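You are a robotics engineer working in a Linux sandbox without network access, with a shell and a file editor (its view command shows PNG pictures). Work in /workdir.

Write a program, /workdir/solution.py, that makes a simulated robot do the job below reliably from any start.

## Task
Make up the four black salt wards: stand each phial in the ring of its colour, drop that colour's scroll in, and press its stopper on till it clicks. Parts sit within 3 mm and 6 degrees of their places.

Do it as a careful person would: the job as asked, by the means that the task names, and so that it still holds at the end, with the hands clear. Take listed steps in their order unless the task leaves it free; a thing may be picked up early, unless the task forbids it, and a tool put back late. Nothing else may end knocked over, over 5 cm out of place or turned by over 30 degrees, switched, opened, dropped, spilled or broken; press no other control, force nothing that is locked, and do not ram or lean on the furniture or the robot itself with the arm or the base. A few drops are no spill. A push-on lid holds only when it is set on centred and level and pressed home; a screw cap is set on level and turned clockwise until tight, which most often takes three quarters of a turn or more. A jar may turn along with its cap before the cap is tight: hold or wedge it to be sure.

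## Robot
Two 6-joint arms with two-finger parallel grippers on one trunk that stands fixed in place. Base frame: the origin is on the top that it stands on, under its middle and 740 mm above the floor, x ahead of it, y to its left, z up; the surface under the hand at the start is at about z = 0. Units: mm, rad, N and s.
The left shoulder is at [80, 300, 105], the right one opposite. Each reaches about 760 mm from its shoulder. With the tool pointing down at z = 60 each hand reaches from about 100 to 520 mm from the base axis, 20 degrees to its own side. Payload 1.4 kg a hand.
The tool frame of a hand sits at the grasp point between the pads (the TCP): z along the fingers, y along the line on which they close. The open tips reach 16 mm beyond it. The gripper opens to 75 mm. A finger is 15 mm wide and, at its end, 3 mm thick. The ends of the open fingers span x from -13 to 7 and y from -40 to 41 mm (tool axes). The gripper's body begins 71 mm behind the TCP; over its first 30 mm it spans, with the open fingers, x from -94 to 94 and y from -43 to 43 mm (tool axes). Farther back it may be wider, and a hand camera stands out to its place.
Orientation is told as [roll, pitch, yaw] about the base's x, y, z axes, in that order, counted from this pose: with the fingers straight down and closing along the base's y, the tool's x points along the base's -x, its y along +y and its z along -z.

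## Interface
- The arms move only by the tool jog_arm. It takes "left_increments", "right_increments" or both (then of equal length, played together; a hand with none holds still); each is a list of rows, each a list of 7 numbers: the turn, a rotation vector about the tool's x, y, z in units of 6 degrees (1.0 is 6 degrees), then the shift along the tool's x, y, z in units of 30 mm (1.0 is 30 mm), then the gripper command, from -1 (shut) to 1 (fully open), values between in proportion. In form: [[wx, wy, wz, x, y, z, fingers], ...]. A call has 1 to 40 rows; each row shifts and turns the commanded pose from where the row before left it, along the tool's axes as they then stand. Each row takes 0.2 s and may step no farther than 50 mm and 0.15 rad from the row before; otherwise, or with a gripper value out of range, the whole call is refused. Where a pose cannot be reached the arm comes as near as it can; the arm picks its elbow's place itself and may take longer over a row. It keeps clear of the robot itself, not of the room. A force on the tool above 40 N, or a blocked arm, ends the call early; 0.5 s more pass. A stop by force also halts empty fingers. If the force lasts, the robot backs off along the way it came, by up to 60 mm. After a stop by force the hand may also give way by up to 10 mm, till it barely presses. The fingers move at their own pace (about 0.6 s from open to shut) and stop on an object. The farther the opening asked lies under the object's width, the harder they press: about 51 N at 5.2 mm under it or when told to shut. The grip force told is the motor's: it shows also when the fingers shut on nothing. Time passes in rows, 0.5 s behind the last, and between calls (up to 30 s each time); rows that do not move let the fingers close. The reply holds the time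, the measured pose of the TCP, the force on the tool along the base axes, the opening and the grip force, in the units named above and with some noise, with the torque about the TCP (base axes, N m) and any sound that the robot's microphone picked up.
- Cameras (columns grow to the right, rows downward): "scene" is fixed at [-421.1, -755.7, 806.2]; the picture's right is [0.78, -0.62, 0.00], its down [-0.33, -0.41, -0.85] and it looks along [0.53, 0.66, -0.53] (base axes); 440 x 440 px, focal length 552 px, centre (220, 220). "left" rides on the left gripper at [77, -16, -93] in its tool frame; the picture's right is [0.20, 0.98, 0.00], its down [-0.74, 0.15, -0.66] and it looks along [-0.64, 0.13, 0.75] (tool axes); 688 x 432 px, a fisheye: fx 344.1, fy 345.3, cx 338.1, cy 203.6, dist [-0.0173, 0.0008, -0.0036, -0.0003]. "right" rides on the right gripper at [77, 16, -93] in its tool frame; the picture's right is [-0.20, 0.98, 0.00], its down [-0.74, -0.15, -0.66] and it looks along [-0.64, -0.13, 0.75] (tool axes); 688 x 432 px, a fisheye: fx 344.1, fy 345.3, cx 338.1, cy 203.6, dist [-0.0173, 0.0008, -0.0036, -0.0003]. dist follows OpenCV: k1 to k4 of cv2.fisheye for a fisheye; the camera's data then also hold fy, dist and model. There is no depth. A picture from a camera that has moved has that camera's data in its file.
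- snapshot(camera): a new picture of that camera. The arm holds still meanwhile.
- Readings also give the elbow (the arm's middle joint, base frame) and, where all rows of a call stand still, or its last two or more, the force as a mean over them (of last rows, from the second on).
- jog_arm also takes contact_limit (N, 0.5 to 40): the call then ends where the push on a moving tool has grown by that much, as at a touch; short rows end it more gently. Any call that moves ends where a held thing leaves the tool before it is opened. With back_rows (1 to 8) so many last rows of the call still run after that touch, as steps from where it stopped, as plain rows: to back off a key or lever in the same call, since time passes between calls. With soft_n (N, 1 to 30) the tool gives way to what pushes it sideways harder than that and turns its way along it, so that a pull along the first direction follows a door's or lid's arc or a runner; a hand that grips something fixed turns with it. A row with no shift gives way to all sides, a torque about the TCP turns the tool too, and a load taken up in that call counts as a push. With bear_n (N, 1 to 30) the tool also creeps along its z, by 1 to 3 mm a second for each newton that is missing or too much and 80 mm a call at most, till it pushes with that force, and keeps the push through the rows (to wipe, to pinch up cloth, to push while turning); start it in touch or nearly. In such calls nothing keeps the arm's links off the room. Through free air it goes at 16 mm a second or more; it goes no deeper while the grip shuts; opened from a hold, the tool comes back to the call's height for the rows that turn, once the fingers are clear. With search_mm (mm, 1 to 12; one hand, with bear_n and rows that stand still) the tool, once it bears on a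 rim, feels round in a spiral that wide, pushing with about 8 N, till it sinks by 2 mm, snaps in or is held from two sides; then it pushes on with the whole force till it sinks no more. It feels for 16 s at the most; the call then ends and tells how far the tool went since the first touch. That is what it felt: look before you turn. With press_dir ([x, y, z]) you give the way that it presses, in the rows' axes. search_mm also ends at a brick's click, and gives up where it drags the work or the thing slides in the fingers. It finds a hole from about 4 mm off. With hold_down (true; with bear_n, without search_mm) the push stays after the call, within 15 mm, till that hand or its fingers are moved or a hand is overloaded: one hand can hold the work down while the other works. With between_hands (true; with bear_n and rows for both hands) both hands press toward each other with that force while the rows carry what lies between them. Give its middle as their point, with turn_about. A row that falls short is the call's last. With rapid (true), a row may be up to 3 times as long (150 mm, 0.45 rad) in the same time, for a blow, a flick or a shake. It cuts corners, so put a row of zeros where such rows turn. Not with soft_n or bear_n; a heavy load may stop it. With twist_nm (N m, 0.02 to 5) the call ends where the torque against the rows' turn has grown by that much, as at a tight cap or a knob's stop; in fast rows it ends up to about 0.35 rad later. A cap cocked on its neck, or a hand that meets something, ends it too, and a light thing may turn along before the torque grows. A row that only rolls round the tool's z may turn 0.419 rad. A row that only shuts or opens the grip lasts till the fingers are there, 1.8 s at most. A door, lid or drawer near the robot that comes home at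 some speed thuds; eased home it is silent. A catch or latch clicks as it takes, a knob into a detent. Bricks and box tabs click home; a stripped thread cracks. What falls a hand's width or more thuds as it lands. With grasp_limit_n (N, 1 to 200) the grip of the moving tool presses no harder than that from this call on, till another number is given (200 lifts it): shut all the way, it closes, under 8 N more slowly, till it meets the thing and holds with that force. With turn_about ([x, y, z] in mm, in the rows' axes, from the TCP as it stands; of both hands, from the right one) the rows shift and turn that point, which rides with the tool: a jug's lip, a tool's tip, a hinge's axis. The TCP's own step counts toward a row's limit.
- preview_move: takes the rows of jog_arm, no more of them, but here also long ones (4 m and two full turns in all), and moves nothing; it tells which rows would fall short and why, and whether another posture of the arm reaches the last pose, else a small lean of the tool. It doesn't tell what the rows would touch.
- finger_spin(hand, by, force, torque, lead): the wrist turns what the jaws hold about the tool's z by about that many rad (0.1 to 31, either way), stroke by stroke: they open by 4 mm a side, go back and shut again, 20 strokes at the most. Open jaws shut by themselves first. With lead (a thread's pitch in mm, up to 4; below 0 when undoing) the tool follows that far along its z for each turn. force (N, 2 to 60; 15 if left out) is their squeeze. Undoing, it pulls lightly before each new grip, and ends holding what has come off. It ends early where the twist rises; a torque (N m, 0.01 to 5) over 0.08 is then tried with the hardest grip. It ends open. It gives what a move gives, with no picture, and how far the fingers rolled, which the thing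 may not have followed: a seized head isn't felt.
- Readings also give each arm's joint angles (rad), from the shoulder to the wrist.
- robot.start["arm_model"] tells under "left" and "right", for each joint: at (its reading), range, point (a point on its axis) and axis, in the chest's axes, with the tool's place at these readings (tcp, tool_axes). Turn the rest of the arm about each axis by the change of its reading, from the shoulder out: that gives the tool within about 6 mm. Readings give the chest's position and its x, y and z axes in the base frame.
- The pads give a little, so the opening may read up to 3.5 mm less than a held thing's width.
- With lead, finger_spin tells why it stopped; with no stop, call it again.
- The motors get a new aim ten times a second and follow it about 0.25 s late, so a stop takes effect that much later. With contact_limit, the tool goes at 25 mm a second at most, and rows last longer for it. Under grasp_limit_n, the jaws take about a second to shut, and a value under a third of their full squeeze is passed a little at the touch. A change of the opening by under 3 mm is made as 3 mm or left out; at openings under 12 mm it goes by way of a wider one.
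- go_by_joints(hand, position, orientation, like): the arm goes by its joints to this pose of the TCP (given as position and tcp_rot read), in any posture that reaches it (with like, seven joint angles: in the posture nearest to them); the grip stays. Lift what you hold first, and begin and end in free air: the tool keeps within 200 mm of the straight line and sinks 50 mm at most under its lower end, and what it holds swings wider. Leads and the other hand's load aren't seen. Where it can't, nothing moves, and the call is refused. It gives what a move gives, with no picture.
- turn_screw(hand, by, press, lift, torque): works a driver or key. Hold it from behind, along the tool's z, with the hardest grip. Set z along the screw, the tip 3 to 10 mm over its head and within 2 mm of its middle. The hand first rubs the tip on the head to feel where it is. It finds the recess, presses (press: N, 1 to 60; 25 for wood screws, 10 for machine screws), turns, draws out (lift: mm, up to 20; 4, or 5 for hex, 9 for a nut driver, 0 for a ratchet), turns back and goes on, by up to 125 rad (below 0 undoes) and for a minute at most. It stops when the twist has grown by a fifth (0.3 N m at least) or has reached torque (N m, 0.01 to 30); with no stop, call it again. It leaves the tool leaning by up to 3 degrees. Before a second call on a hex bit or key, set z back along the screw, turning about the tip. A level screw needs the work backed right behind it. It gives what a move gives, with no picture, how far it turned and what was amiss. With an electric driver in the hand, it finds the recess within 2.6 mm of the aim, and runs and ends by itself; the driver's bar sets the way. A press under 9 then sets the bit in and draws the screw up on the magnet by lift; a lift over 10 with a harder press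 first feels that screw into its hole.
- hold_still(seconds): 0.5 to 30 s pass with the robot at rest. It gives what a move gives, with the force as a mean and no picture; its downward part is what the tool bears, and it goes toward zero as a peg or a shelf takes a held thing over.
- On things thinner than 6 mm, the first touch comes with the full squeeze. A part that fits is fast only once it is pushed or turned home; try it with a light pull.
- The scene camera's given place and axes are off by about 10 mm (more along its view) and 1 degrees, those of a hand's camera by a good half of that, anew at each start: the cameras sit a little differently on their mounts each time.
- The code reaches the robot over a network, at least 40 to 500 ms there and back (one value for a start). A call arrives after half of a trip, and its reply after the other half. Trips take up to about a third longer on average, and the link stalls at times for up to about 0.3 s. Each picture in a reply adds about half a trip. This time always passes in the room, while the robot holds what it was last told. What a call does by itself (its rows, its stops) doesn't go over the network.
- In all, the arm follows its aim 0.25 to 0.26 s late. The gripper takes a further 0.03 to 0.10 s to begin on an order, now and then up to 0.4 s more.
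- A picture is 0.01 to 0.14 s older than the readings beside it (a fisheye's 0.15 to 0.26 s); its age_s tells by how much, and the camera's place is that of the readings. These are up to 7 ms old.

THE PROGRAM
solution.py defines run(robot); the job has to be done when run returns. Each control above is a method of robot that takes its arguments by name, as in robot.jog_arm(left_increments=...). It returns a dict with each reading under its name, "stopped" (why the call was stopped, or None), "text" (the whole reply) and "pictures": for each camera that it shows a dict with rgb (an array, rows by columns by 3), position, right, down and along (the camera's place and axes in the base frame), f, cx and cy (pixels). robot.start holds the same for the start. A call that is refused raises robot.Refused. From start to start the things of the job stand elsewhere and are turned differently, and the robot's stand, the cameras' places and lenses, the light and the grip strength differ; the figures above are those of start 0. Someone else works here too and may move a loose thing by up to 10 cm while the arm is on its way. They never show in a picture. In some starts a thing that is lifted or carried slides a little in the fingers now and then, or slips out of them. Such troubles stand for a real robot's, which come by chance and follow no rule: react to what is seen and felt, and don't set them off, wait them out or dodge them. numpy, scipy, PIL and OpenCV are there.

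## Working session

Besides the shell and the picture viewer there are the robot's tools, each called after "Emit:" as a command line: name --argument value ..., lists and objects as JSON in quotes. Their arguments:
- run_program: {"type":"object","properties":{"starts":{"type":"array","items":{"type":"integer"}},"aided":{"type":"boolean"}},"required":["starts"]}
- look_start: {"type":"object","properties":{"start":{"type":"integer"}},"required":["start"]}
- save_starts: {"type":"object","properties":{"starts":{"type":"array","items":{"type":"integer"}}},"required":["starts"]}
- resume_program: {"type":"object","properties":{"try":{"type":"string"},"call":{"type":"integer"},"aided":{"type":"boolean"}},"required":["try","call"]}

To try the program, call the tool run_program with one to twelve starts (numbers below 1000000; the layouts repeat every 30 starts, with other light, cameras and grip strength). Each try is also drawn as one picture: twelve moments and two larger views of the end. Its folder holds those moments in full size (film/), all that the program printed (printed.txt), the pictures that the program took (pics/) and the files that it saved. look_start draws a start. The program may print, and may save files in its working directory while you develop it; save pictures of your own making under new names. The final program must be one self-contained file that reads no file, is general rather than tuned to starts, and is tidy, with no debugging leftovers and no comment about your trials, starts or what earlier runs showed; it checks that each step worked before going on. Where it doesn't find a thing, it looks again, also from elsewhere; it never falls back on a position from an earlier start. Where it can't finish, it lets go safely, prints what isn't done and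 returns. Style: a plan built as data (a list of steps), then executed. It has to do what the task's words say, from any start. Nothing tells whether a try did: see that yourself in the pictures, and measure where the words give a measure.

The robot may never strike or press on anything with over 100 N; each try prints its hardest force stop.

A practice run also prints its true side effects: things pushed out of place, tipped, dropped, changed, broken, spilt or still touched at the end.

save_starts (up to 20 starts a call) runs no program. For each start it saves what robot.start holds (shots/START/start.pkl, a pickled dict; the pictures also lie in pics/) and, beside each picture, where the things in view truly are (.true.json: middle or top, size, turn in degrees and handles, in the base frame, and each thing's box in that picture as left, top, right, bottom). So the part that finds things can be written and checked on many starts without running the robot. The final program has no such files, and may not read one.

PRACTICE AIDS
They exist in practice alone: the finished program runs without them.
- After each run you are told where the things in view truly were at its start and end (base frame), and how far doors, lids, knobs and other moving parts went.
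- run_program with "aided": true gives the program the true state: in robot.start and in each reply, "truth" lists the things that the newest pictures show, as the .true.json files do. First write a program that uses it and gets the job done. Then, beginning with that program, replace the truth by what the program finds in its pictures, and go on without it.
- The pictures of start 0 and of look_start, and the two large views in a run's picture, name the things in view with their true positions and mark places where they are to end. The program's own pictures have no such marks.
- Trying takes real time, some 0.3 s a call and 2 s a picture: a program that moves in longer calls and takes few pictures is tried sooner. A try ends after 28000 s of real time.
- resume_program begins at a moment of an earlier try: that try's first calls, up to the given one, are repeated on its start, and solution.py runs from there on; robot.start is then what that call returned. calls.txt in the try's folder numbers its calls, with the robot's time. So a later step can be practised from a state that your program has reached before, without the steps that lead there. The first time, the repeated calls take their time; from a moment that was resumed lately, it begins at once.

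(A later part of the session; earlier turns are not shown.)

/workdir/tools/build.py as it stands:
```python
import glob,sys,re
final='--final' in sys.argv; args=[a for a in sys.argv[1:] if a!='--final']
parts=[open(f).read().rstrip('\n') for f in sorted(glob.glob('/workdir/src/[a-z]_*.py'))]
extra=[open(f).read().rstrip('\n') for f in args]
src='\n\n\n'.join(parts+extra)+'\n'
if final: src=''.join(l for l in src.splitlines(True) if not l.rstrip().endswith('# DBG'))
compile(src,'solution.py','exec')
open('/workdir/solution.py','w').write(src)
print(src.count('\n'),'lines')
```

```bash
cd /workdir && cat src/e_view.py src/h_space.py
```

```text
# ---------------------------------------------------------------- seeing parts in one picture

# How a load may have slid in the fingers, the likeliest first: the ranges of its drop, side shift and swing
# (mm and degrees), how far a fit may depart from those, and the score that ends the search.
SLIDES = [
    (([0], [0], [0]), (1, 0.3, 0.6), 1.05),
    ((range(-8, 42, 2), [0], range(-28, 29, 4)), (2, 0.4, 1.5), 0.95),
    ((range(-6, 31, 3), range(-10, 11, 2), range(-48, 49, 8)), (2, 1.5, 3), 0.6),
]


def fill(canvas, pixels, value):
    cv2.fillPoly(canvas, [np.int32(np.round(pixels * 16))], value, cv2.LINE_8, 4)


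def joined(mask, reach):
    """The mask with its narrow gaps closed."""
    disc = cv2.getStructuringElement(cv2.MORPH_ELLIPSE, (2 * round(reach) + 1,) * 2)
    return cv2.morphologyEx(np.uint8(mask), cv2.MORPH_CLOSE, disc) > 0


def sample(image, pixels):
    """The image at these pixels, and zero outside it."""
    column, row = np.moveaxis(np.int32(np.round(pixels)), -1, 0)
    inside = (column >= 0) & (column < image.shape[1]) & (row >= 0) & (row < image.shape[0])
    return image[row * inside, column * inside] * inside


@dataclass
class Sighting:
    """A part's centre and axis in a camera's frame; the weight turns a misfit into standard deviations."""
    view: "View"
    thing: Thing
    state: np.ndarray
    weight: np.ndarray
    quality: float
    misfit: float = 0.0


class View:
    """A hand camera's picture and the arm's state when it was taken."""

    def __init__(self, picture, arm):
        self.image, self.lens, self.arm = cv2.LUT(picture["rgb"], arm.balance), Lens(picture), arm
        self.q, self.ways, self.width, self.load = arm.q, arm.ways, arm.width, arm.load
        self.slack, self.masks = np.zeros(6), {}
        self.place()

    def place(self):
        self.pose = self.arm.true_tool(self.q, self.ways, self.slack) @ self.arm.mount

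    @property
    def eye(self):
        return self.pose[:3, 3]

    def pixels(self, points):
        return self.lens.project((points - self.eye) @ self.pose[:3, :3])

    def rays(self, pixels):
        return self.lens.rays(pixels) @ self.pose[:3, :3].T

    def mask(self, colour):
        if colour not in self.masks:
            smooth = cv2.GaussianBlur(self.image, (0, 0), 0.7)
            self.masks[colour] = (paint(smooth, colour) > 0) & (smooth.max(-1) > 24)
            if colour in ("yellow", "cream"):
                self.masks[colour] &= cv2.dilate(np.uint8(self.mask("green")), np.ones((7, 7), np.uint8)) == 0
        return self.masks[colour]

    @cached_property
    def lit(self):
        """The pixels that are bright enough to show a colour."""
        brightness = cv2.GaussianBlur(self.image, (0, 0), 0.7).max(-1)
        return brightness > max(30, np.median(brightness) / 4)

    def blobs(self, colour):
        """The middles and areas of the patches of this colour."""
        _, _, stats, middles = cv2.connectedComponentsWithStats(np.uint8(joined(self.mask(colour), 4)))
        return [(middle, area) for middle, area in zip(middles[1:], stats[1:, 4]) if area > 60]

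    def on_paper(self, pixel, area):
        """Whether the surroundings of a patch are white or grey, not wood."""
        around = np.float32([sample(self.image[..., k], pixel + CIRCLE * (area ** 0.5 + 4)) for k in (0, 2)])
        return np.median((around[0] - around[1]) / (around[0] + 1)) < 0.2

    def uncovered(self, sides, load=None):
        """The pixels that these fingers and the load leave free."""
        canvas = np.zeros(self.image.shape[:2], np.uint8)
        cv2.circle(canvas, np.int32(self.lens.centre), 335, 1, -1)
        for shape in self.arm.shadows(self.lens, self.width, sides, load):
            fill(canvas, shape, 0)
        return cv2.erode(canvas, np.ones((5, 5), np.uint8))

    @cached_property
    def open(self):
        return self.uncovered((1, -1), self.load)

    def clear(self, thing, others, canvas=None):
        """The pixels where nothing covers the thing or could be taken for it."""
        canvas = self.open.copy() if canvas is None else canvas
        for other in others:
            if other.hides(thing, self.eye):
                fill(canvas, self.pixels(other.silhouette(self.eye)), 0)
            elif other.colour == thing.colour and other.in_line(thing, self.eye):
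                shapes = [self.pixels(shape) for shape in other.shapes(self.eye, PATCHES[other.kind][0])]
                cv2.fillPoly(canvas, [np.int32(np.round(shape)) for shape in shapes], 0)
        return canvas

    def render(self, thing, patch, margin=8):
        """The pixels round a patch, and which of them it should colour."""
        shapes = [self.pixels(shape) for shape in thing.shapes(self.eye, patch)]
        corner = np.floor(shapes[0].min(0)) - margin
        width, height = np.int32(np.minimum(shapes[0].max(0) + margin - corner, 400))
        canvas = np.zeros((height, width), np.uint8)
        for shape, value in zip(shapes, (1, 0)):
            fill(canvas, shape - corner, value)
        return corner + np.stack(np.meshgrid(np.arange(width), np.arange(height)), -1), canvas > 0

    def telling(self, thing, pixels):
        """Which of these pixels could show the thing's colour: none in deep shade, in glare on its top or by its cork."""
        canvas, corner = np.uint8(sample(self.lit, pixels)), pixels[0, 0]
        if thing.kind in ("scroll", "stopper") and thing.upright:
            top = np.zeros_like(canvas)
            fill(top, self.pixels(outline(self.eye, thing.centre, thing.axis, BODIES[thing.kind][2:])) - corner, 1)
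            canvas[(top & sample(self.mask("glare"), pixels)) > 0] = 0
        elif thing.kind == "stopper":
            corks = [np.int32(np.round(self.pixels(shape) - corner)) for shape in thing.shapes(self.eye, PATCHES["stopper"][0])[1:]]
            cv2.polylines(canvas, corks, True, 0, 2)
        return canvas > 0

    def overlap(self, thing, clear):
        """How well the thing's colour matches the picture, what share of it is in view, and how far off it seems."""
        if unit(thing.centre - self.eye) @ self.pose[:3, 2] < 0.5:
            return 0.0, 0.0, np.zeros(3)
        pixels, drawn = self.render(thing, PATCHES[thing.kind][0])
        open_to_view = sample(clear, pixels) > 0
        seen = np.uint8(sample(self.mask(shade(*thing.key)), pixels))
        if thing.kind in ("scroll", "stopper") and (seen & drawn).any():
            hull = np.zeros_like(seen)
            fill(hull, cv2.convexHull(cv2.findNonZero(seen & drawn))[:, 0], 1)
            seen |= hull & (thing.kind == "scroll" or sample(self.mask("glare"), pixels))
        seen = joined(seen, 700 / np.linalg.norm(thing.centre - self.eye))
        open_to_view &= seen | self.telling(thing, pixels)
        shown, seen = drawn & open_to_view, seen & open_to_view
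        share = shown.sum() / max(drawn.sum(), 1)
        if not shown.any() or not seen.any():
            return 0.0, share, np.zeros(3)
        rays = self.rays(np.array([pixels[seen].mean(0), pixels[shown].mean(0)]))
        spots = rays / np.minimum(rays[:, 2:], -0.1) * (thing.centre[2] - self.eye[2])
        return (shown & seen).sum() / (shown | seen).sum(), share, spots[0] - spots[1]

    def tint(self, scroll, clear):
        """How much of a scroll's colour shows through the glass of its phial."""
        pixels, drawn = self.render(scroll, Patch([(5, -12), (5, 17)]))
        column, row = np.int32(pixels[drawn & (sample(clear, pixels) > 0)]).T
        return (np.median(hues(self.image[row, column]), 0) - GLASS) @ TINTS[scroll.colour] if len(row) else 0

    def contour(self, thing, patch, clear):
        """Points on a patch's visible outline, their pixels and the normals there."""
        around, drawn = self.render(thing, patch)
        found = []
        for shape, sign in zip(thing.shapes(self.eye, patch), (1, -1)):
            line = np.vstack([shape, shape[:1]])
            lengths = np.linalg.norm(np.diff(self.pixels(line), axis=0), axis=1)
            pieces = subdivide(line, lengths / 2.5)
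            ends = self.pixels(pieces)
            points, pixels = pieces[:, 0], ends[:, 0]
            normal = sign * normals(ends, pixels.mean(0))
            keep = sample(drawn, pixels - normal - around[0, 0]) & ~sample(drawn, pixels + 2 * normal - around[0, 0])
            keep &= (sample(clear, pixels + 2 * normal) & sample(clear, pixels - 2 * normal)) > 0
            if sign < 0:
                sideways = across(thing.axis)
                keep &= unit((points - thing.centre) @ sideways.T) @ unit(sideways @ (self.eye - thing.centre)) > 0.3
            found.append(np.column_stack([points, pixels, normal])[keep])
        return np.split(np.vstack(found), [3, 5], 1)

    def measure(self, thing, clear, spans=(6, 3, 2), doubt=(3, 3, 3, 0.05, 0.05), any_edge=False):
        """Fit the thing's outline to the picture's edges; None if they aren't there."""
        fit, moved = thing, np.zeros(5)
        sideways = across(thing.axis)
        for span in spans:
            rows, gaps, wanted = [], [], 0
            for number, patch in enumerate(PATCHES[thing.kind]):
                points, pixels, normal = self.contour(fit, patch, clear)
                if len(points) < 8:
                    continue
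                colour = "white" if patch.white else shade(*thing.key)
                ends, found = edges(self.image, pixels, normal, None if any_edge else colour, span)
                slope = np.column_stack([((self.pixels(points + step) - pixels) * normal).sum(1) for step in np.eye(3) / 10]) * 10
                tilt = ((points - fit.centre) @ fit.axis)[:, None] * (slope @ sideways.T)
                tilt -= (points - fit.centre) @ sideways.T * (slope @ fit.axis)[:, None]
                rows.append(np.column_stack([slope, tilt, np.tile(np.eye(2)[number], (len(points), 1))])[found])
                gaps.append(((ends - pixels) * normal).sum(1)[found])
                wanted += len(points)
            if sum(map(len, gaps)) < max(14, 0.35 * wanted):
                return None
            rows, gaps = np.vstack(rows), np.concatenate(gaps)
            prior, step = np.r_[doubt, 0.25, 0.25] ** -2.0, np.zeros(7)
            for scale in np.geomspace(span, span / 4, 5):
                weights = 1 / (1 + ((gaps - rows @ step) / scale) ** 2) ** 2 / 0.5 ** 2
                information, pull = rows.T * weights @ rows, rows.T @ (weights * gaps)
                step = np.linalg.solve(information + np.diag(prior), pull - prior * np.r_[moved, 0, 0])
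            moved += step[:5]
            last, fit = fit, Thing(thing.kind, thing.colour, fit.centre + step[:3], unit(fit.axis + step[3:5] @ sideways))
        quality = (abs(gaps - rows @ step) < 0.7).sum() / max(wanted, 30)
        if quality < 0.45:
            return None
        covariance = np.linalg.inv(information + np.diag(np.array([40, 40, 40, 0.6, 0.6, 0.25, 0.25]) ** -2))
        step = covariance @ pull
        whiten = np.linalg.inv(np.linalg.cholesky(covariance[:5, :5] + np.diag([0.1, 0.1, 0.1, 0.005, 0.005]) ** 2))
        axes = self.pose[:3, :3]
        state = np.r_[(last.centre + step[:3] - self.eye) @ axes, (last.axis + step[3:5] @ sideways) @ axes]
        return Sighting(self, thing, state, np.hstack([whiten[:, :3] @ axes, whiten[:, 3:] @ sideways @ axes]), quality)

    def find_load(self):
        """The load's pose in the tool frame as this picture shows it, or None if it isn't in the hand."""
        load, mount, pinch = self.load, self.arm.mount, np.array([0, 1.0, 0])
        tool, clear = self.pose @ np.linalg.inv(mount), self.uncovered([np.sign(mount[1, 3])])
        down = unit(-tool[2, :3] * [1, 0, 1])
        side = np.cross(down, pinch)

        def slid(drop, aside, angle):
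            return load.carried(frame(turn(angle * DEG * pinch), PAD) @ frame(position=drop * down + aside * side - PAD))

        def match(guess):
            return self.overlap(guess.carried(tool), clear)[0]

        def oddness(slide):
            return abs(slide[1]) / 150 + abs(slide[2]) / 250

        def fitted(slide, doubt):
            guess = slid(*slide)
            sighting = self.measure(guess.carried(tool), clear, (3, 2, 2), (2, 2, 2, 0.05, 0.05), any_edge=True)
            if not sighting:
                return 0, guess
            swing = np.cross(pinch, [guess.centre - PAD, guess.axis]).ravel() * DEG
            ways = np.column_stack([np.r_[down, 0, 0, 0], np.r_[side, 0, 0, 0], swing, *np.kron(np.diag([0.4, 0.01]), pinch)])
            ways[:, :3] *= doubt
            slopes = sighting.weight @ np.kron(np.eye(2), mount[:3, :3].T) @ ways
            gap = sighting.weight @ (sighting.state - guess.carried(np.linalg.inv(mount)).state)
            step = np.linalg.solve(slopes.T @ slopes + np.eye(5), slopes.T @ gap)
            misfit, state = np.linalg.norm(np.r_[slopes @ step - gap, step]), guess.state + ways @ step
            fit = Thing(*load.key, state[:3], unit(state[3:]))
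            log("   load", slide, round(sighting.quality, 2), round(match(fit), 2), (step[:3] * doubt).round(1), misfit.round(1)) if not any(slide) else 0  # DBG
            colour = match(fit)
            return (sighting.quality + colour / 2 - misfit / 30 - oddness(slide)) * (colour > 0.42), fit

        best = (0.5, None)
        for slides, doubt, enough in SLIDES:
            slides = sorted(itertools.product(*slides), key=lambda slide: oddness(slide) - match(slid(*slide)))
            score, fit = max((fitted(slide, doubt) for slide in slides[:12]), key=lambda guess: guess[0])
            if len(slides) > 1: log("   slid?", slides[0], round(match(slid(*slides[0])), 2), round(score, 2), (fit.state - load.state).round(2))  # DBG
            best = (score, fit) if score > best[0] + 0.12 else best
            if best[0] > enough:
                return best[1]
        return slid(*slides[0]) if match(slid(*slides[0])) > 0.55 else None
# ---------------------------------------------------------------- free space

@dataclass
class Box:
    pose: np.ndarray
    size: np.ndarray
    colour = None

    def distance(self, points):
        beyond = abs((points - self.pose[:3, 3]) @ self.pose[:3, :3]) - self.size / 2
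        return np.linalg.norm(np.maximum(beyond, 0), axis=-1) + np.minimum(beyond.max(-1), 0)

    def footprint(self, points):
        """The level distance from the box, below zero over it."""
        return Box(self.pose, self.size + 1e4 * UP).distance(points)

    def hides(self, thing, eye):
        beside = self.footprint(thing.centre) > 0 and thing.floor < self.size[2] - 5
        return beside and self.distance(np.linspace(eye, thing.centre * [1, 1, 0], 60)).min() < 5

    def silhouette(self, _):
        corners = np.array([[1, 1, 1], [1, -1, 1], [-1, -1, 1], [-1, 1, 1], [1, 1, 1]]) * self.size / 2
        return subdivide(apply(self.pose, corners), [30] * 4)[:, 0]


@dataclass
class Rod:
    centre: np.ndarray
    axis: np.ndarray
    radius: float
    length: float

    @classmethod
    def round(cls, thing):
        radii, heights = np.transpose(BODIES[thing.kind])
        return cls(thing.centre + thing.axis * (heights.min() + heights.max()) / 2, thing.axis, radii.max(), np.ptp(heights))

    def distance(self, points):
        offset = points - self.centre
        along = offset @ self.axis
        out = np.sqrt(np.maximum((offset ** 2).sum(-1) - along ** 2, 0)) - self.radius
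        over = abs(along) - self.length / 2
        return np.hypot(np.maximum(out, 0), np.maximum(over, 0)) + np.minimum(np.maximum(out, over), 0)

    def balls(self):
        reach = max(self.length / 2 - 0.6 * self.radius, 0)
        heights = np.linspace(-reach, reach, int(2 * reach / self.radius) + 2)
        return np.array([[*(self.centre + height * self.axis), self.radius] for height in heights])


TRUNK, PEDESTAL = Rod(400 * UP, UP, 55, 800), Rod(58 * UP, UP, 66, 136)
LINK = 50


def hand_balls(width):
    """Balls (x, y, z, radius) that fill the gripper and its camera, in the tool frame."""
    balls = []
    for z, radius in ((14.6, 1.5), (10.5, 2), (5.5, 2.4), (-0.5, 2.9), (-8, 3.6), (-17, 5), (-29, 7.5), (-44, 11)):
        near, far = 6.3 - radius, -5.4 - 0.9 * (15.6 - z) + 1.3 * radius
        for x in np.linspace(near, far, int((near - far) / max(2 * radius, 6)) + 2):
            balls += [[x, side * (width / 2 + radius), z, radius] for side in (1, -1)]
    reach = max(30, width / 2 + 12)
    balls += [[x, y, -57, 17] for x in (-80, -56, -32, -8) for y in (-reach, 0, reach)]
    balls += [[-44, 0, -95, 36], [-44, 0, -135, 40], [10, 0, -130, 14], [38, 0, -122, 14], [80, 12, -98, 21], [80, -12, -98, 21]]
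    return np.array(balls)


def arm_balls(arm, q, width, load=None, as_read=False):
    """The middles and radii of balls that fill an arm and its load, truly or as read, for an array of joint angles."""
    balls = hand_balls(width) if load is None else np.vstack([hand_balls(width), Rod.round(load).balls()])
    tool, joints, _ = arm.chain.forward(q)
    links = [joints[:, k] + share * (joints[:, k + 1] - joints[:, k]) for k in (1, 2) for share in (0.25, 0.5, 0.75, 1)]
    links = np.stack(links + [joints[:, 4], joints[:, 5]], 1)
    hand = apply(tool if as_read else arm.true_tool(q, 0), balls[:, :3])
    return np.hstack([hand, links]), np.r_[balls[:, 3], np.full(links.shape[1], LINK)]


def mosaic(views, height):
    """A grid on a level plane, and the two hues of its points."""
    grid = np.stack(np.meshgrid(np.arange(60, 720, 3.0), np.arange(-750, 690, 3.0), [height], indexing="ij"), -1)[:, :, 0]
    layers = []
    for view in views:
        pixels = np.float32(view.pixels(grid))
        unseen = (sample(view.open, pixels) == 0) | (np.linalg.norm(grid - view.eye, axis=-1) > 560)
        layers.append(np.where(unseen[..., None], np.nan, hues(cv2.remap(view.image, pixels, None, cv2.INTER_LINEAR))))
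    layers = np.sort(layers, 0)
    middle = np.maximum(np.isfinite(layers).sum(0, keepdims=True) - 1, 0) // 2
    return grid, *np.moveaxis(np.take_along_axis(layers, middle, 0)[0], -1, 0)


def best_fit(layer, grid, template, yaws):
    """Where a template, a function of the offset from its middle, fits a map best, and how well."""
    steps = np.arange(-75, 76) * (grid[1, 0, 0] - grid[0, 0, 0])
    offsets = np.stack(np.meshgrid(steps, steps, [0], indexing="ij"), -1)[:, :, 0]
    fits = []
    for yaw in yaws:
        kernel = np.float32(template(offsets @ turn(yaw * UP)))
        match = cv2.filter2D(np.float32(layer), -1, kernel / kernel[kernel > 0].sum(), borderType=cv2.BORDER_CONSTANT)
        fits.append((match.max(), frame(turn(yaw * UP), grid.reshape(-1, 3)[match.argmax()])))
    return max(fits, key=lambda fit: fit[0])


def border(distance):
    return np.clip(-distance / 2, -1, 1) * (abs(distance) < 10)


def find_boards(views):
    """The pale boards on the brown table, as far as the pictures show them."""
    grid, redness, yellowness = mosaic(views, BOARD_TOP)
    pale = np.clip((np.nanmedian(redness[yellowness > 0.25]) - redness - 0.06) / 0.06, -1, 1)
    pale = np.nan_to_num(pale) * ((pale < 0) | (yellowness - redness > 0.06))
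    found = {}
    for name, size in BOARDS.items():
        score, pose = best_fit(pale, grid, lambda p: border(Box(np.eye(4), size).footprint(p)), np.arange(0, 180, 1.5) * DEG)
        log("   board", name, round(score, 2))  # DBG
        if score > 0.6:
            found[name] = Box(shifted(pose, -UP * size[2] / 2), size)
            pale *= found[name].distance(grid) > 6
    return found


def find_leaflet(views, boxes):
    """The leaflet's sloping front, by the line where the table gives way to paper."""
    grid, _, yellowness = mosaic(views, 0)
    paper = np.nan_to_num(np.clip((np.nanmedian(yellowness[yellowness > 0.22]) - 0.15 - yellowness) / 0.06, -1, 1))
    for box in boxes:
        paper *= box.distance(grid) > 15

    def front(p):
        return (border(-p[..., 0]) + 0.15 * (abs(p[..., 0] - 45) < 45)) * (abs(p[..., 1]) < LEAFLET[1] / 2)

    score, pose = best_fit(paper, grid, front, np.arange(-30, 30) * DEG)
    log("   leaflet", round(score, 2))  # DBG
    middle = frame(turn([0, LEAFLET_LEAN, 0])) @ frame(position=LEAFLET * [0.5, 0, 0.5])
    return Box(pose @ middle, LEAFLET) if score > 0.3 else None
```

```bash
cd /workdir && cat src/a_head.py src/i_arm.py; cat tools/drop.py tools/st.sh; cat tools/tp.py
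```

```text
"""Make up the four black salt wards.

The hand cameras survey the table, and the same pictures calibrate the arms. Each step of the plan then
looks for its part, picks it, sets it in its place and checks the outcome.
"""
import contextlib
import itertools
import re
from dataclasses import dataclass, replace
from functools import cached_property

import cv2
import numpy as np
from scipy import sparse
from scipy.optimize import least_squares
from scipy.spatial import cKDTree
from scipy.spatial.transform import Rotation

HANDS = ("left", "right")
COLOURS = ("red", "green", "blue", "yellow")
UP = np.array([0.0, 0.0, 1.0])
DEG = np.pi / 180
# ---------------------------------------------------------------- moving an arm

class Setback(Exception):
    """Something did not go as planned."""


class Lost(Setback):
    """Something is not to be found, even in pictures of the whole table."""


class Arm(ArmModel):
    """Moves an arm to true poses, in spite of its joints' softness and friction."""

    STIFFNESS = np.array([80, 80, 80, 10, 10, 10])
    FRICTION = np.array([0.22, 0.4, 0.33, 0.2, 0.25, 0.25]) * DEG
    STILL = 0.05 * DEG
    TOUCH = 8.0

    def __init__(self, robot, hand):
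        super().__init__(hand, robot.start)
        self.robot, self.command, self.opening = robot, self.reading, self.width
        self.lead, self.slack = np.zeros((2, 6))
        self.sounds = ""

    @property
    def tool(self):
        return self.true_tool(self.q, self.ways, self.slack)

    @property
    def overhang(self):
        """About how far the load hangs below the fingertips."""
        return 2 * np.linalg.norm(self.load.centre) + 10 if self.load else 0

    def send(self, poses, **options):
        """Command these poses of the tool, in rows that aren't too long."""
        rows = []
        for start, end in itertools.pairwise([self.command, *poses]):
            for pose in between(start, end, 35, 0.13):
                step, start = np.linalg.inv(start) @ pose, pose
                rows.append((pose, [*rotvec(step[:3, :3]) / (6 * DEG), *step[:3, 3] / 30, min(self.opening / 37.5 - 1, 1)]))
        for batch in itertools.batched(rows, 40):
            reply = self.robot.jog_arm(**{f"{self.hand}_increments": np.array([row for _, row in batch]).tolist()}, **options)
            self.note(reply)
            commands = [self.command, *(pose for pose, _ in batch)]
            self.command, self.sounds = commands[-1], self.sounds + str(reply.get("heard", ""))
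            if "reach" in reply["text"] or "heard" in reply["text"] or reply["stopped"]: log("   TEXT", [l[:170] for l in reply["text"].splitlines() if not l.startswith(("left_", "right_", "chest", "head ", "t:")) and "joints allow" not in l])  # DBG
            short = re.search(r"out of reach\D*(\d+)", reply["text"])
            if reply["stopped"] or short:
                pressing = not reply["stopped"] and self.force > self.TOUCH
                self.command, self.lead = commands[int(short[1]) - 1] if pressing else self.reading, np.zeros(6)
                raise Setback(f"the {self.hand} arm stopped short: {reply['stopped'] or 'out of reach'}")

    def follow(self, path, touching=False):
        """Move through these joint readings, leading each joint by what its friction holds back."""
        commands, anchor = [], self.q
        for q in [*path, path[-1]]:
            moved = abs(q - anchor) > self.STILL
            self.lead, anchor = np.where(moved, np.sign(q - anchor), self.lead), np.where(moved, q, anchor)
            commands.append(q + self.lead * self.FRICTION)
        self.send(self.chain.forward(np.array(commands))[0])
        if not touching:
            if self.force > self.TOUCH and np.linalg.norm((self.reading - self.command)[:3, 3]) > 14:
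                raise Setback(f"something is in the {self.hand} arm's way")
            # Count the remaining error towards the command, so that the next move makes up for it.
            self.command = self.chain.forward(commands[-1] + 0.6 * (self.q - path[-1]))[0]

    def line(self, start, end, pace=10):
        """Joint readings along the straight way between two true poses, so many mm a row."""
        path = self.joints_for(between(start, end, pace, 0.06), self.ways, self.slack)
        if self.chain.slack(path).min() < 0:
            raise Setback(f"a move is beyond the {self.hand} arm's reach")
        return path

    def move(self, pose, pace=10, touching=False):
        """Move the tool straight to a true pose."""
        path = self.line(self.tool, pose, pace)
        ways = np.where(abs(path - self.q) > self.STILL, np.sign(path - self.q), self.ways)
        self.follow(path - self.errors[2] * (ways - self.ways), touching)

    def miss(self, pose):
        """How far the lower end of the load, or else the tool, is from where this pose has it."""
        point = self.load.centre - self.load.axis * rest_height(self.load.kind, UP) if self.load else np.zeros(3)
        return apply(self.tool, point) - apply(pose, point)

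    def settle(self, pose, tolerance):
        """Come down to a true pose with a run-up in every joint, again and again until it is met."""
        for _ in range(7):
            if np.linalg.norm(self.miss(pose) * [1, 1, 0.25]) < tolerance:
                break
            end, above = self.joints_for(np.array([pose, shifted(pose, 7 * UP)]), self.ways, self.slack)
            if self.chain.slack(np.array([end, above])).min() < 0:
                raise Setback(f"a move is beyond the {self.hand} arm's reach")
            run_up = above - end
            run_up[[0, 4, 5]] = -0.7 * DEG
            end -= self.errors[2] * (-np.sign(run_up) - self.ways)
            self.follow(end + np.array([1, 1, 0.75, 0.5, 0.25, 0])[:, None] * run_up)
            log("      miss", (self.miss(pose) @ turn(self.chain.azimuth(pose[:3, 3]) * UP)).round(1))  # DBG

    def pressing(self, q, force, point=PAD):
        """The joint commands that press a point of the tool straight down with this force, from these readings."""
        tool, points, axes = self.chain.forward(q + self.errors[0])
        torques = np.cross(axes, apply(tool, point[None]) - points) @ UP * -force / 1000
        return q + torques / self.STIFFNESS

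    def bear(self, q, force):
        """Press the load straight down with this force, from these joint readings."""
        start = self.chain.inverse(self.command[None])[0]
        path = np.linspace(start, self.pressing(q, force, self.load.centre) + self.lead * self.FRICTION, 7)[1:]
        if self.chain.slack(path).min() < 0:
            raise Setback(f"the {self.hand} arm cannot press here")
        self.send(self.chain.forward(np.vstack([path, path[-1:]]))[0])

    def grip(self, opening, force=200):
        self.opening = opening
        self.send([self.command], grasp_limit_n=force)

    def snapshot(self):
        return View(self.robot.snapshot(camera=self.hand)["pictures"][self.hand], self)

    def polar(self, azimuth, radius, height, lean, spin=0):
        """The joint angles for a tool pose given round this arm's waist, in mm and degrees."""
        place = self.chain.base + radius * bearing(azimuth * DEG) + height * UP
        return self.chain.inverse(frame(attitude((azimuth + spin) * DEG, lean * DEG), place)[None])[0]

    def joint_line(self, corners):
        """Rows of joint angles along straight lines between these."""
        path = []
        for start, end in itertools.pairwise(corners):
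            tools = self.chain.forward(np.linspace(start, end, 9))[0]
            length = np.linalg.norm(np.diff(tools[:, :3, 3], axis=0), axis=1).max() * 8
            angle = np.linalg.norm(rotvec(tools[1:, :3, :3] @ np.swapaxes(tools[:-1, :3, :3], 1, 2)), axis=1).max() * 8
            path += list(np.linspace(start, end, int(max(length / 28, angle / 0.1, abs(end - start).max() / 0.1)) + 2)[1:])
_approach = Job.approach; _dropped = set(); _rng = []
def _drop_approach(self, arm):
    if not _rng: _rng.append(np.random.default_rng(int(abs(arm.mount[:3, 3]).sum() * 1000)))
    rng = _rng[0]; key = arm.load.key
    if key not in _dropped:
        _dropped.add(key)
        if rng.random() < DROP[key[0]]:
            pose = self.planner.placings(arm, self.goal(*key))[1]
            self.park(self.arms[1 - self.arms.index(arm)])
            path = self.planner.route(arm, arm.joints_for(shifted(pose, (FITS[key[0]].entry + 30) * UP)[None])[0])
            path = path[:max(1, int(len(path) * rng.uniform(0.3, 1)))]
            arm.follow(path)
            q = arm.q + np.r_[0, 0, 0, -rng.uniform(0, 25), rng.uniform(-25, 25), 0] * DEG
            if self.planner.clearances(arm, q[None], arm.width, load=arm.load)[0] > 5: arm.follow(arm.joint_line([arm.q, q]))
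            log("DROPPED", key, arm.load.carried(arm.tool).state)
            arm.grip(45); arm.grip(0, 30)
            raise Setback("test drop")
    return _approach(self, arm)
Job.approach = _drop_approach
DROP = {"phial": 1, "scroll": 0.5, "stopper": 0.5}
ROUNDS = 1
#!/bin/bash
# st.sh RUNPREFIX : short status of runs
for d in /workdir/runs/$1_start*; do echo "== $(basename $d): $(grep -c '^stand\|^drop\|^press' $d/log.txt) attempts; entering $(grep entering $d/log.txt | awk -F'[][]' '{split($2,a," "); printf "%.0f ", a[3]}'); hops $(grep -c ' hop ' $d/log.txt); slid $(grep -c 'slid?' $d/log.txt)"; grep -n "SETBACK\|Traceback\|in place False" $d/log.txt | cut -c1-150 | head -${2:-8}; grep LEFT $d/log.txt | cut -c1-200; done
# tp.py SEED STARTS.. : pure planning on truth worlds (seed>0: things shifted at random)
from S import *
import pickle,time
class R: pass
def make(s,rng,shift=0):
    R.start=pickle.load(open(f'/workdir/shots/{s}/start.pkl','rb')); J=Job(R); W=J.world; T=truth(s)
    box=lambda t,size,d=0: Box(frame(turn((t['yaw']+d)*DEG*UP),t['centre']),size)
    for n in BOARDS: W.boxes[n]=box(T[n],BOARDS[n],90)
    H=W.boxes['holder']=box(T['soapstone holder'],HOLDER)
    if 'ward set leaflet' in T:
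        t=T['ward set leaflet']; W.leaflet=Box(frame(turn((t['yaw']+90)*DEG*UP),np.multiply(t['centre'],[1,1,0]))@frame(turn([0,LEAFLET_LEAN,0]),[-96.5,0,0])@frame(position=LEAFLET*[.5,0,.5]),LEAFLET)
    for i,c in zip(rng.permutation(4),COLOURS): W.things['ring',c]=Thing('ring',c,apply(H.pose,np.array([(i-1.5)*54,0,16])))
    for k,c in itertools.product(FITS,COLOURS):
        t=T.get(f'{c} {k}')
        if not t: continue
        a=np.cos(t['tilt']*DEG)*UP+np.sin(t['tilt']*DEG)*bearing(rng.uniform(0,6.3))
        p=np.array(t['centre']); W.things[k,c]=Thing.resting(k,c,p,(4 if k=="phial" else W.floor_at(p)),a)
    for key,t in list(W.things.items()):
        if shift and t.kind in('stopper','scroll') and rng.random()<.6:
            for _ in range(30):
                p=t.centre+rng.uniform(40,100)*bearing(rng.uniform(0,6.3))
                if min(np.linalg.norm((p-o.centre)[:2]) for o in W.things.values())>40 and W.floor_at(p,20)==W.floor_at(p,-20)==round(t.floor) and min(np.linalg.norm((p-a.chain.base)[:2]) for a in J.arms)>90 and p[0]>110 and (not W.leaflet or W.leaflet.distance(p)>25 and p[0]<W.leaflet.pose[0,3]):
                    W.things[key]=Thing(*key,p,t.axis); break
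    for a in J.arms: a.q=a.polar(*PARKED[a.hand])
    return J
def play(J):
    W,P=J.world,J.planner; out=[]
    def go(arm,pose):
        o=J.arms[1-J.arms.index(arm)]; o.q=o.polar(*PARKED[o.hand]); arm.q=P.route(arm,arm.joints_for(pose[None])[0])[-1]
    for k,c in itertools.product(FITS,COLOURS):
        if (k,c) not in W.things: continue
        t0=W.things[k,c]; cs=[]
        try:
            for n in range(5):
                t=W.things[k,c]; g=J.goal(k,c)
                h=min((P.first_hop(Thing(k,c,t.centre,e*t.axis),g) for e in ((1,-1) if k=='scroll' and not t.upright else (1,))),key=lambda h:h.cost)
                cs.append(h.arm.hand[0]+'%.0f'%h.cost)
                if not np.isfinite(h.cost): raise Setback('no grasp')
                a=h.arm; a.width=a.opening=open_width(k); go(a,backed(h.grasp,GRIPS[k].rise)); del W.things[k,c]
                a.load=h.thing.carried(np.linalg.inv(h.grasp)); a.width=diameter(k); a.opening=0; a.q=a.joints_for(shifted(h.grasp,.8*GRIPS[k].rise*UP)[None])[0]
                p=P.placing(a,h.target); go(a,shifted(p,(FITS[k].entry+16 if h.final else .8*GRIPS[k].rise)*UP))
                a.load=None; a.width=a.opening=open_width(k); a.q=a.joints_for(backed(p,GRIPS[k].rise)[None])[0]
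                if h.final: break
                ax=h.target.axis
                if k=='stopper' and ax[2]>.9: ax=UP
                W.things[k,c]=Thing.resting(k,c,h.target.centre,h.target.floor,ax)
            else: raise Setback('too many hops')
            if len(cs)>1 and t0.upright or len(cs)>2 or h.cost>6: out.append(f'{k[:2]}{t0.centre[:2].round()} t{np.arccos(t0.axis[2])/DEG:.0f} '+'>'.join(cs))
        except Setback as e:
            out.append(f'FAIL {t0} {t0.state.round(1)} {cs} {e}')
            for a in J.arms: a.q=a.polar(*PARKED[a.hand]); a.load=None
        W.things[k,c]=W.home(k,c)
    return out
if __name__=='__main__':
    seed=int(sys.argv[1])
    for s in map(int,sys.argv[2:]):
        t=time.time(); print(s,'; '.join(play(make(s,np.random.default_rng(seed*100+s),seed))),'%.0fs'%(time.time()-t),flush=True)
```

```bash
cd /workdir && python3 tools/build.py tools/rec.py && bash tools/st.sh 021 14; cat tools/tv.py tools/S.py tools/rec.py; ls runs/021_start52; grep -n "DROPPED" runs/021_*/log.txt
```

```text
2059 lines
== 021_start33: 18 attempts; entering 1 -7 ; hops 4; slid 1
52:  SETBACK test drop
104:  SETBACK test drop
129:  SETBACK the left arm finds no free way
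131:  SETBACK the left arm finds no free way
133:  SETBACK the left arm finds no free way
136:  SETBACK the left arm finds no free way
139:  SETBACK the left arm finds no free way
141:  SETBACK the left arm finds no free way
143:  SETBACK the left arm finds no free way
146:  SETBACK the left arm finds no free way
149:  SETBACK the left arm finds no free way
151:  SETBACK the left arm finds no free way
153:  SETBACK the left arm finds no free way
156:  SETBACK the left arm finds no free way
LEFT [('phial', 'green'), ('phial', 'blue'), ('phial', 'yellow'), ('scroll', 'red'), ('scroll', 'green'), ('scroll', 'blue'), ('scroll', 'yellow'), ('stopper', 'red'), ('stopper', 'green'), ('stopper'
== 021_start38: 16 attempts; entering ; hops 10; slid 0
51:  SETBACK test drop
62:  SETBACK no grasp brings the red phial to its place
79:  SETBACK no grasp brings the red phial to its place
90:  SETBACK no grasp brings the red phial to its place
108:  SETBACK test drop
118:  SETBACK no grasp brings the green phial to its place
184:  SETBACK the green phial has shifted
187:  SETBACK no grasp brings the green phial to its place
205:  SETBACK test drop
237:  SETBACK the left arm finds no free way
239:  SETBACK the left arm finds no free way
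241:  SETBACK the left arm finds no free way
244:  SETBACK the left arm finds no free way
247:  SETBACK the left arm finds no free way
LEFT [('phial', 'red'), ('phial', 'green'), ('phial', 'blue'), ('phial', 'yellow'), ('scroll', 'red'), ('scroll', 'green'), ('scroll', 'blue'), ('scroll', 'yellow'), ('stopper', 'red'), ('stopper', 'g
== 021_start51: 16 attempts; entering ; hops 2; slid 1
52:  SETBACK test drop
77:  SETBACK the right arm finds no free way
79:  SETBACK the right arm finds no free way
81:  SETBACK the right arm finds no free way
84:  SETBACK the right arm finds no free way
87:  SETBACK the right arm finds no free way
89:  SETBACK the right arm finds no free way
91:  SETBACK the right arm finds no free way
94:  SETBACK the right arm finds no free way
97:  SETBACK the right arm finds no free way
99:  SETBACK the right arm finds no free way
101:  SETBACK the right arm finds no free way
104:  SETBACK the right arm finds no free way
107:  SETBACK the right arm finds no free way
LEFT [('phial', 'red'), ('phial', 'green'), ('phial', 'blue'), ('phial', 'yellow'), ('scroll', 'red'), ('scroll', 'green'), ('scroll', 'blue'), ('scroll', 'yellow'), ('stopper', 'red'), ('stopper', 'g
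== 021_start52: 12 attempts; entering ; hops 6; slid 0
52:  SETBACK test drop
178:  SETBACK the red phial is nowhere to be seen
197:  SETBACK test drop
362:  SETBACK the green phial is nowhere to be seen
381:  SETBACK test drop
395:  SETBACK the blue phial has shifted
404:  SETBACK no grasp brings the blue phial to its place
427:  SETBACK the left arm finds no free way
429:  SETBACK the left arm finds no free way
431:  SETBACK the left arm finds no free way
434:  SETBACK the left arm finds no free way
437:  SETBACK the left arm finds no free way
439:  SETBACK the left arm finds no free way
441:  SETBACK the left arm finds no free way
LEFT [('phial', 'red'), ('phial', 'green'), ('phial', 'blue'), ('phial', 'yellow'), ('scroll', 'red'), ('scroll', 'green'), ('scroll', 'blue'), ('scroll', 'yellow'), ('stopper', 'red'), ('stopper', 'g
# tv.py RUN "thing name" VIEW.. : truth and pictures at these world-view numbers
from S import *
C=load(sys.argv[1]); S_=[(i,r) for i,(n,kw,r) in enumerate(C) if n=='snapshot']; ims=[]
for v in map(int,sys.argv[3:]):
    i,r=S_[v]; print(v,i,[(t['centre'],t['yaw'],t['tilt']) for t in r.get('truth',[]) if t['name']==sys.argv[2]])
    im=list(r['pictures'].values())[0]['rgb'].copy(); cv2.putText(im,str(v),(5,25),0,.8,(255,255,255),2); ims.append(im)
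ims=ims[:6]; ims+=[ims[0]*0]*(len(ims)%2)
import os; os.system('rm -f ../v/a.png'); cv2.imwrite('../v/a.png',np.vstack([np.hstack(ims[i:i+2]) for i in range(0,len(ims),2)])[...,::-1])
# from S import *  -> everything in src/
import glob as _g,sys as _s,sys
_s.path.insert(0,'/workdir/tools')
VERBOSE=[0]
def log(*a):
    if VERBOSE[0]: print(*a)
for _f in sorted(_g.glob('/workdir/src/[a-y]_*.py')): exec(compile(open(_f).read(),_f,'exec'))
from load import load
from sheet import sheet
from truth import truth
np.set_printoptions(precision=2,suppress=True,linewidth=200)
RUNS=['007_start%d'%s for s in (94,95,101,102,103,107,108,116)]
import pickle as _pickle, time as _time
np.set_printoptions(precision=2, suppress=True, linewidth=200)
class Recorder:
    def __init__(self, robot):
        self._r = robot; self.start = robot.start; self.Refused = robot.Refused
        self.calls = [('start', {}, self._slim(robot.start))]
    def _slim(self, r):
        r = dict(r)
        r['pictures'] = {c: {**p, 'rgb': cv2.imencode('.png', p['rgb'])[1]} for c, p in r.get('pictures', {}).items()}
        return r
    def __getattr__(self, name):
        f = getattr(self._r, name)
        def call(**kw):
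            r = f(**kw); self.calls.append((name, kw, self._slim(r))); return r
        return call
    def save(self):
        d = _pickle.dumps(self.calls)
        for i in range(0, len(d), 35000000): open('calls.%02d' % (i // 35000000), 'wb').write(d[i:i + 35000000])
def log(*a):
    with open('log.txt', 'a') as f: print(*a, file=f)
calls.00
calls.01
calls.txt
film
film.png
log.txt
pics
printed.txt
solution.py
runs/021_start33/log.txt:51:DROPPED ('phial', 'red') [463.31 197.    98.74   0.02   0.     1.  ]
runs/021_start33/log.txt:103:DROPPED ('phial', 'green') [392.92 145.12 116.54   0.09   0.33   0.94]
runs/021_start38/log.txt:50:DROPPED ('phial', 'red') [468.89 217.82 116.05   0.01   0.     1.  ]
runs/021_start38/log.txt:107:DROPPED ('phial', 'green') [521.65 312.4  144.56  -0.4    0.2    0.9 ]
runs/021_start38/log.txt:204:DROPPED ('phial', 'blue') [530.61 131.73 153.2   -0.28   0.15   0.95]
runs/021_start51/log.txt:51:DROPPED ('phial', 'red') [ 419.77 -100.31  147.75    0.05    0.37    0.93]
runs/021_start52/log.txt:51:DROPPED ('phial', 'red') [486.54 353.96 136.83  -0.15  -0.37   0.92]
runs/021_start52/log.txt:195:DROPPED ('phial', 'green') [436.42  39.77 138.    -0.36  -0.1    0.93]
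runs/021_start52/log.txt:379:DROPPED ('phial', 'blue') [429.79 112.33 135.98  -0.21   0.23   0.95]
```

```bash
cd /workdir && sed -n 45,135p runs/021_start33/log.txt | cut -c1-220; sed -n 45,80p runs/021_start51/log.txt | cut -c1-220
```

```text
   grasp shift [-0.2  0.   0. ] at [457.1 344.6  85.8] [459.42 344.45  54.22   0.     0.     1.  ]
   at grasp [-0.4  0.2 -0.2]
   gripped 24.4 26.3 [0.5 0.2 3.3]
   load (0, 0, 0) 0.96 0.93 [ 0.  -1.3  0.3] 5.2
   view 24 gph:0 [ 0.01 -0.   -0.01 -0.02 -0.   -0.01]
   route room 23.5 rows 15
DROPPED ('phial', 'red') [463.31 197.    98.74   0.02   0.     1.  ]
  SETBACK test drop
stand red 63
   route room 90.4 rows 4
   view 25 rri:3 gph:1 bri:3 yst:3 yri:2 [-0.05 -0.01 -0.02 -0.07 -0.05  0.05]
  locate ('phial', 'red') [464.48 196.47 100.12]
   votes red phial 0.0 0.52 0
   route room 91.1 rows 11
   view 26 rri:3 gri:4 bri:2 yri:2 ysc:2 [-0.13  0.01  0.   -0.01  0.02 -0.02]
  locate ('phial', 'red') [464.48 196.47 100.12]
   found red phial 0.77 [464.81 196.53  50.     0.     0.     1.  ]
   hop red phial left lean 20 cost 0.0 direct 0.0 to [397.9  28.9  59.8   0.    0.    1. ]
   route room 29.7 rows 11
   view 27 rri:2 bri:2 rph:2 [-0.05  0.02 -0.02 -0.11  0.04  0.02]
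   grasp shift [-0.4  0.1  0.3] at [462.4 197.5  81.8] [464.57 196.82  50.18   0.     0.01   1.  ]
   at grasp [-0.3  1.3 -0.4]
   gripped 24.1 26.4 [1.3 1.8 3.2]
   load (0, 0, 0) 0.66 0.95 [ 0.1 -1.1  0.4] 5.0
   load (0, 0, 0) 0.66 0.95 [-0.1 -1.3  0.2] 4.2
   slid? (0, 0, 4) 0.95 1.0 [ 1.31  0.06 -0.53 -0.    0.    0.  ]
   view 28 bri:1 [-0.06 -0.01 -0.01 -0.02  0.02  0.02]
   route room 41.4 rows 9
   load (0, 0, 0) 0.71 0.94 [-0.2 -0.4 -0.2] 2.2
   view 29 rst:2 rri:5 gst:2 bst:2 bri:2 bsc:2 yst:2 ysc:2 gsc:3 [ 0.1   0.01 -0.03 -0.04  0.06 -0.  ]
   aim [-11.7   9.7  85.6] lean 20 [398.   28.8  59.7]
   load (0, 0, 0) 0.76 0.9 [-0.2 -0.3 -0.3] 1.6
   view 30 rst:2 rri:7 gst:1 bst:1 bri:2 bsc:1 yst:2 yri:2 ysc:2 gsc:2 [ 0.11  0.04 -0.04 -0.14  0.07  0.03]
   trust 3
   aim [-1.   1.4 31.9] lean 20 [397.8  29.   59.8]
      miss [ 0.1 -0.1  1.4]
   entering (0, 0) [ 1.3 -0.1  1.1] 5.3
   load (0, 0, 0) 0.73 0.92 [-0.1 -0.1 -0.2] 0.7
   view 31 rst:1 rri:5 gst:1 bst:1 bri:1 bsc:1 yst:2 yri:2 ysc:2 gsc:2 [ 0.08  0.02 -0.03 -0.13  0.05  0.04]
   aim [-0.2  0.2 37.9] lean 19 [397.7  29.   59.9]
      miss [-0.5 -0.5  0.9]
      miss [ 1.3 -0.2  1.3]
      miss [ 0.4 -0.5  1.7]
      miss [ 0.2 -0.2 -0.9]
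   entering (0, 0) [-0.8 -0.5 -6.7] 0.5
   down [-1.1  0.3  1. ] 3.6
   view 32 rst:1 rri:3 gst:1 bst:1 bri:1 bsc:1 yst:2 yri:2 ysc:2 gsc:2 rph:2 [ 0.05  0.06 -0.   -0.09  0.05  0.06]
   in place [-0.23  0.2   0.74 -0.01  0.    0.  ]
stand green 93
   hop green phial left lean 20 cost 0.0 direct 0.0 to [289.3  33.3  60.1   0.    0.    1. ]
   route room 18.5 rows 18
   view 33 gph:0 yph:1 [ 0.01 -0.   -0.   -0.02 -0.02  0.03]
   grasp shift [ 0. -0. -0.] at [392.3 432.5  85.5] [394.42 433.36  53.92   0.     0.01   1.  ]
   at grasp [-0.6  0.3 -1.1]
   gripped 24.1 27.3 [ 0.   0.3 -0. ]
   load (0, 0, 0) 0.97 0.92 [ 0.1 -0.6  0.1] 2.5
   view 34  [0. 0. 0. 0. 0. 0.]
   route room 22.3 rows 18
DROPPED ('phial', 'green') [392.92 145.12 116.54   0.09   0.33   0.94]
  SETBACK test drop
stand green 107
   route room 96.7 rows 7
   view 35 rri:1 gri:6 bph:1 bri:3 bsc:1 yst:2 yri:2 ysc:1 gsc:2 rph:1 [0.05 0.   0.   0.06 0.03 0.05]
  locate ('phial', 'green') [394.47 143.43 118.42]
   votes green phial 0.01 0.46 0
   route room 110.4 rows 11
   view 36 rsc:2 gri:4 bri:2 bsc:2 yst:1 yri:2 ysc:1 [-0.09 -0.03 -0.01  0.04  0.03 -0.04]
  locate ('phial', 'green') [394.47 143.43 118.42]
   votes green phial 0.02 0.47 0
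   votes green phial 0.01 0.61 0
   route room 87.1 rows 20
   view 37 rri:2 bph:1 bri:2 yst:1 yph:1 yri:2 rph:1 [ 0.06 -0.02 -0.02  0.04 -0.03  0.05]
  locate ('phial', 'green') [394.47 143.43 118.42]
   found green phial 0.75 [257.56 242.39  12.6   -0.94  -0.34   0.  ]
   hop green phial left lean 65 cost 15.2 direct 15.2 to [289.3  33.3  60.1   0.    0.    1. ]
   route room 29.6 rows 34
   view 38 rsc:1 gri:2 gph:1 [-0.03  0.01  0.   -0.05 -0.07  0.05]
   found green phial 0.85 [257.4  242.5   12.6   -0.94  -0.34   0.  ]
   grasp shift [-0.1  0.3 -0.3] at [232.7 229.6  23.1] [257.77 242.09  12.34  -0.91  -0.4    0.  ]
   at grasp [-0.3  0.1 -0.5]
   gripped 24.4 27.9 [0.8 0.3 0.6]
   load (0, 0, 0) 0.98 0.98 [0.1 0.5 0. ] 1.8
   view 39 gri:2 [-0.    0.    0.01  0.02 -0.03 -0.01]
   route room -44.8 rows 29
  SETBACK the left arm finds no free way
   route room -44.8 rows 28
  SETBACK the left arm finds no free way
   route room -44.8 rows 26
  SETBACK the left arm finds no free way
stand green 123
   route room -44.8 rows 29
   grasp shift [ 0.4 -0.   0. ] at [450.8 157.9  85.2] [453.91 156.48  54.15   0.    -0.     1.  ]
   at grasp [ 1.9 -0.6  1.5]
   gripped 24.2 26.7 [ 1.1 -0.3  1.8]
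   load (0, 0, 0) 0.76 0.93 [-0.6  0.2 -0.5] 1.6
   view 24 gri:3 gph:1 [0.01 0.03 0.03 0.01 0.03 0.03]
   route room 23.8 rows 15
DROPPED ('phial', 'red') [ 419.77 -100.31  147.75    0.05    0.37    0.93]
  SETBACK test drop
stand red 63
   route room 113.4 rows 8
   view 25 rri:4 gri:3 yri:2 rsc:4 bri:3 [-0.02 -0.03 -0.02 -0.02 -0.12  0.11]
  locate ('phial', 'red') [ 421.46 -103.23  152.95]
   votes red phial 0.0 0.47 0
   route room 45.5 rows 17
   route room 44.5 rows 21
   view 26 rri:1 gst:1 gri:6 gsc:2 yri:2 bph:2 [ 0.02  0.01 -0.02 -0.1   0.05 -0.  ]
  locate ('phial', 'red') [ 421.46 -103.23  152.95]
   found red phial 0.69 [413.24 -10.74  12.6   -0.17   0.98   0.  ]
   hop red phial right lean 75 cost 18.1 direct 18.1 to [ 333.5 -143.9   60.3    0.     0.     1. ]
   route room 38.5 rows 17
   view 27 rph:3 [-0.02  0.   -0.02 -0.07  0.01 -0.03]
   found red phial 0.67 [409.05 -10.25  12.6   -0.5    0.87   0.  ]
   grasp shift [-1.   0.2  0.6] at [399.6  13.6  23.2] [410.9  -10.75  12.52  -0.37   0.92   0.  ]
   at grasp [ 0.5  0.2 -0.5]
   gripped 24.2 27.4 [0.4 0.1 0.2]
   load (0, 0, 0) 0.68 0.93 [ 2.2 -0.4 -2.4] 5.8
   load (0, 0, 0) 0.68 0.93 [ 2.3 -0.3 -3.4] 3.2
   slid? (4, 0, 0) 0.91 1.1 [ 0.18 -0.24  2.33  0.   -0.01 -0.02]
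   view 28  [0. 0. 0. 0. 0. 0.]
   load (0, 0, 0) 0.83 0.92 [-1.  -0.5  0.5] 2.6
   view 29  [0. 0. 0. 0. 0. 0.]
   route room -41.7 rows 26
  SETBACK the right arm finds no free way
   route room -41.7 rows 28
  SETBACK the right arm finds no free way
   route room -41.7 rows 36
```

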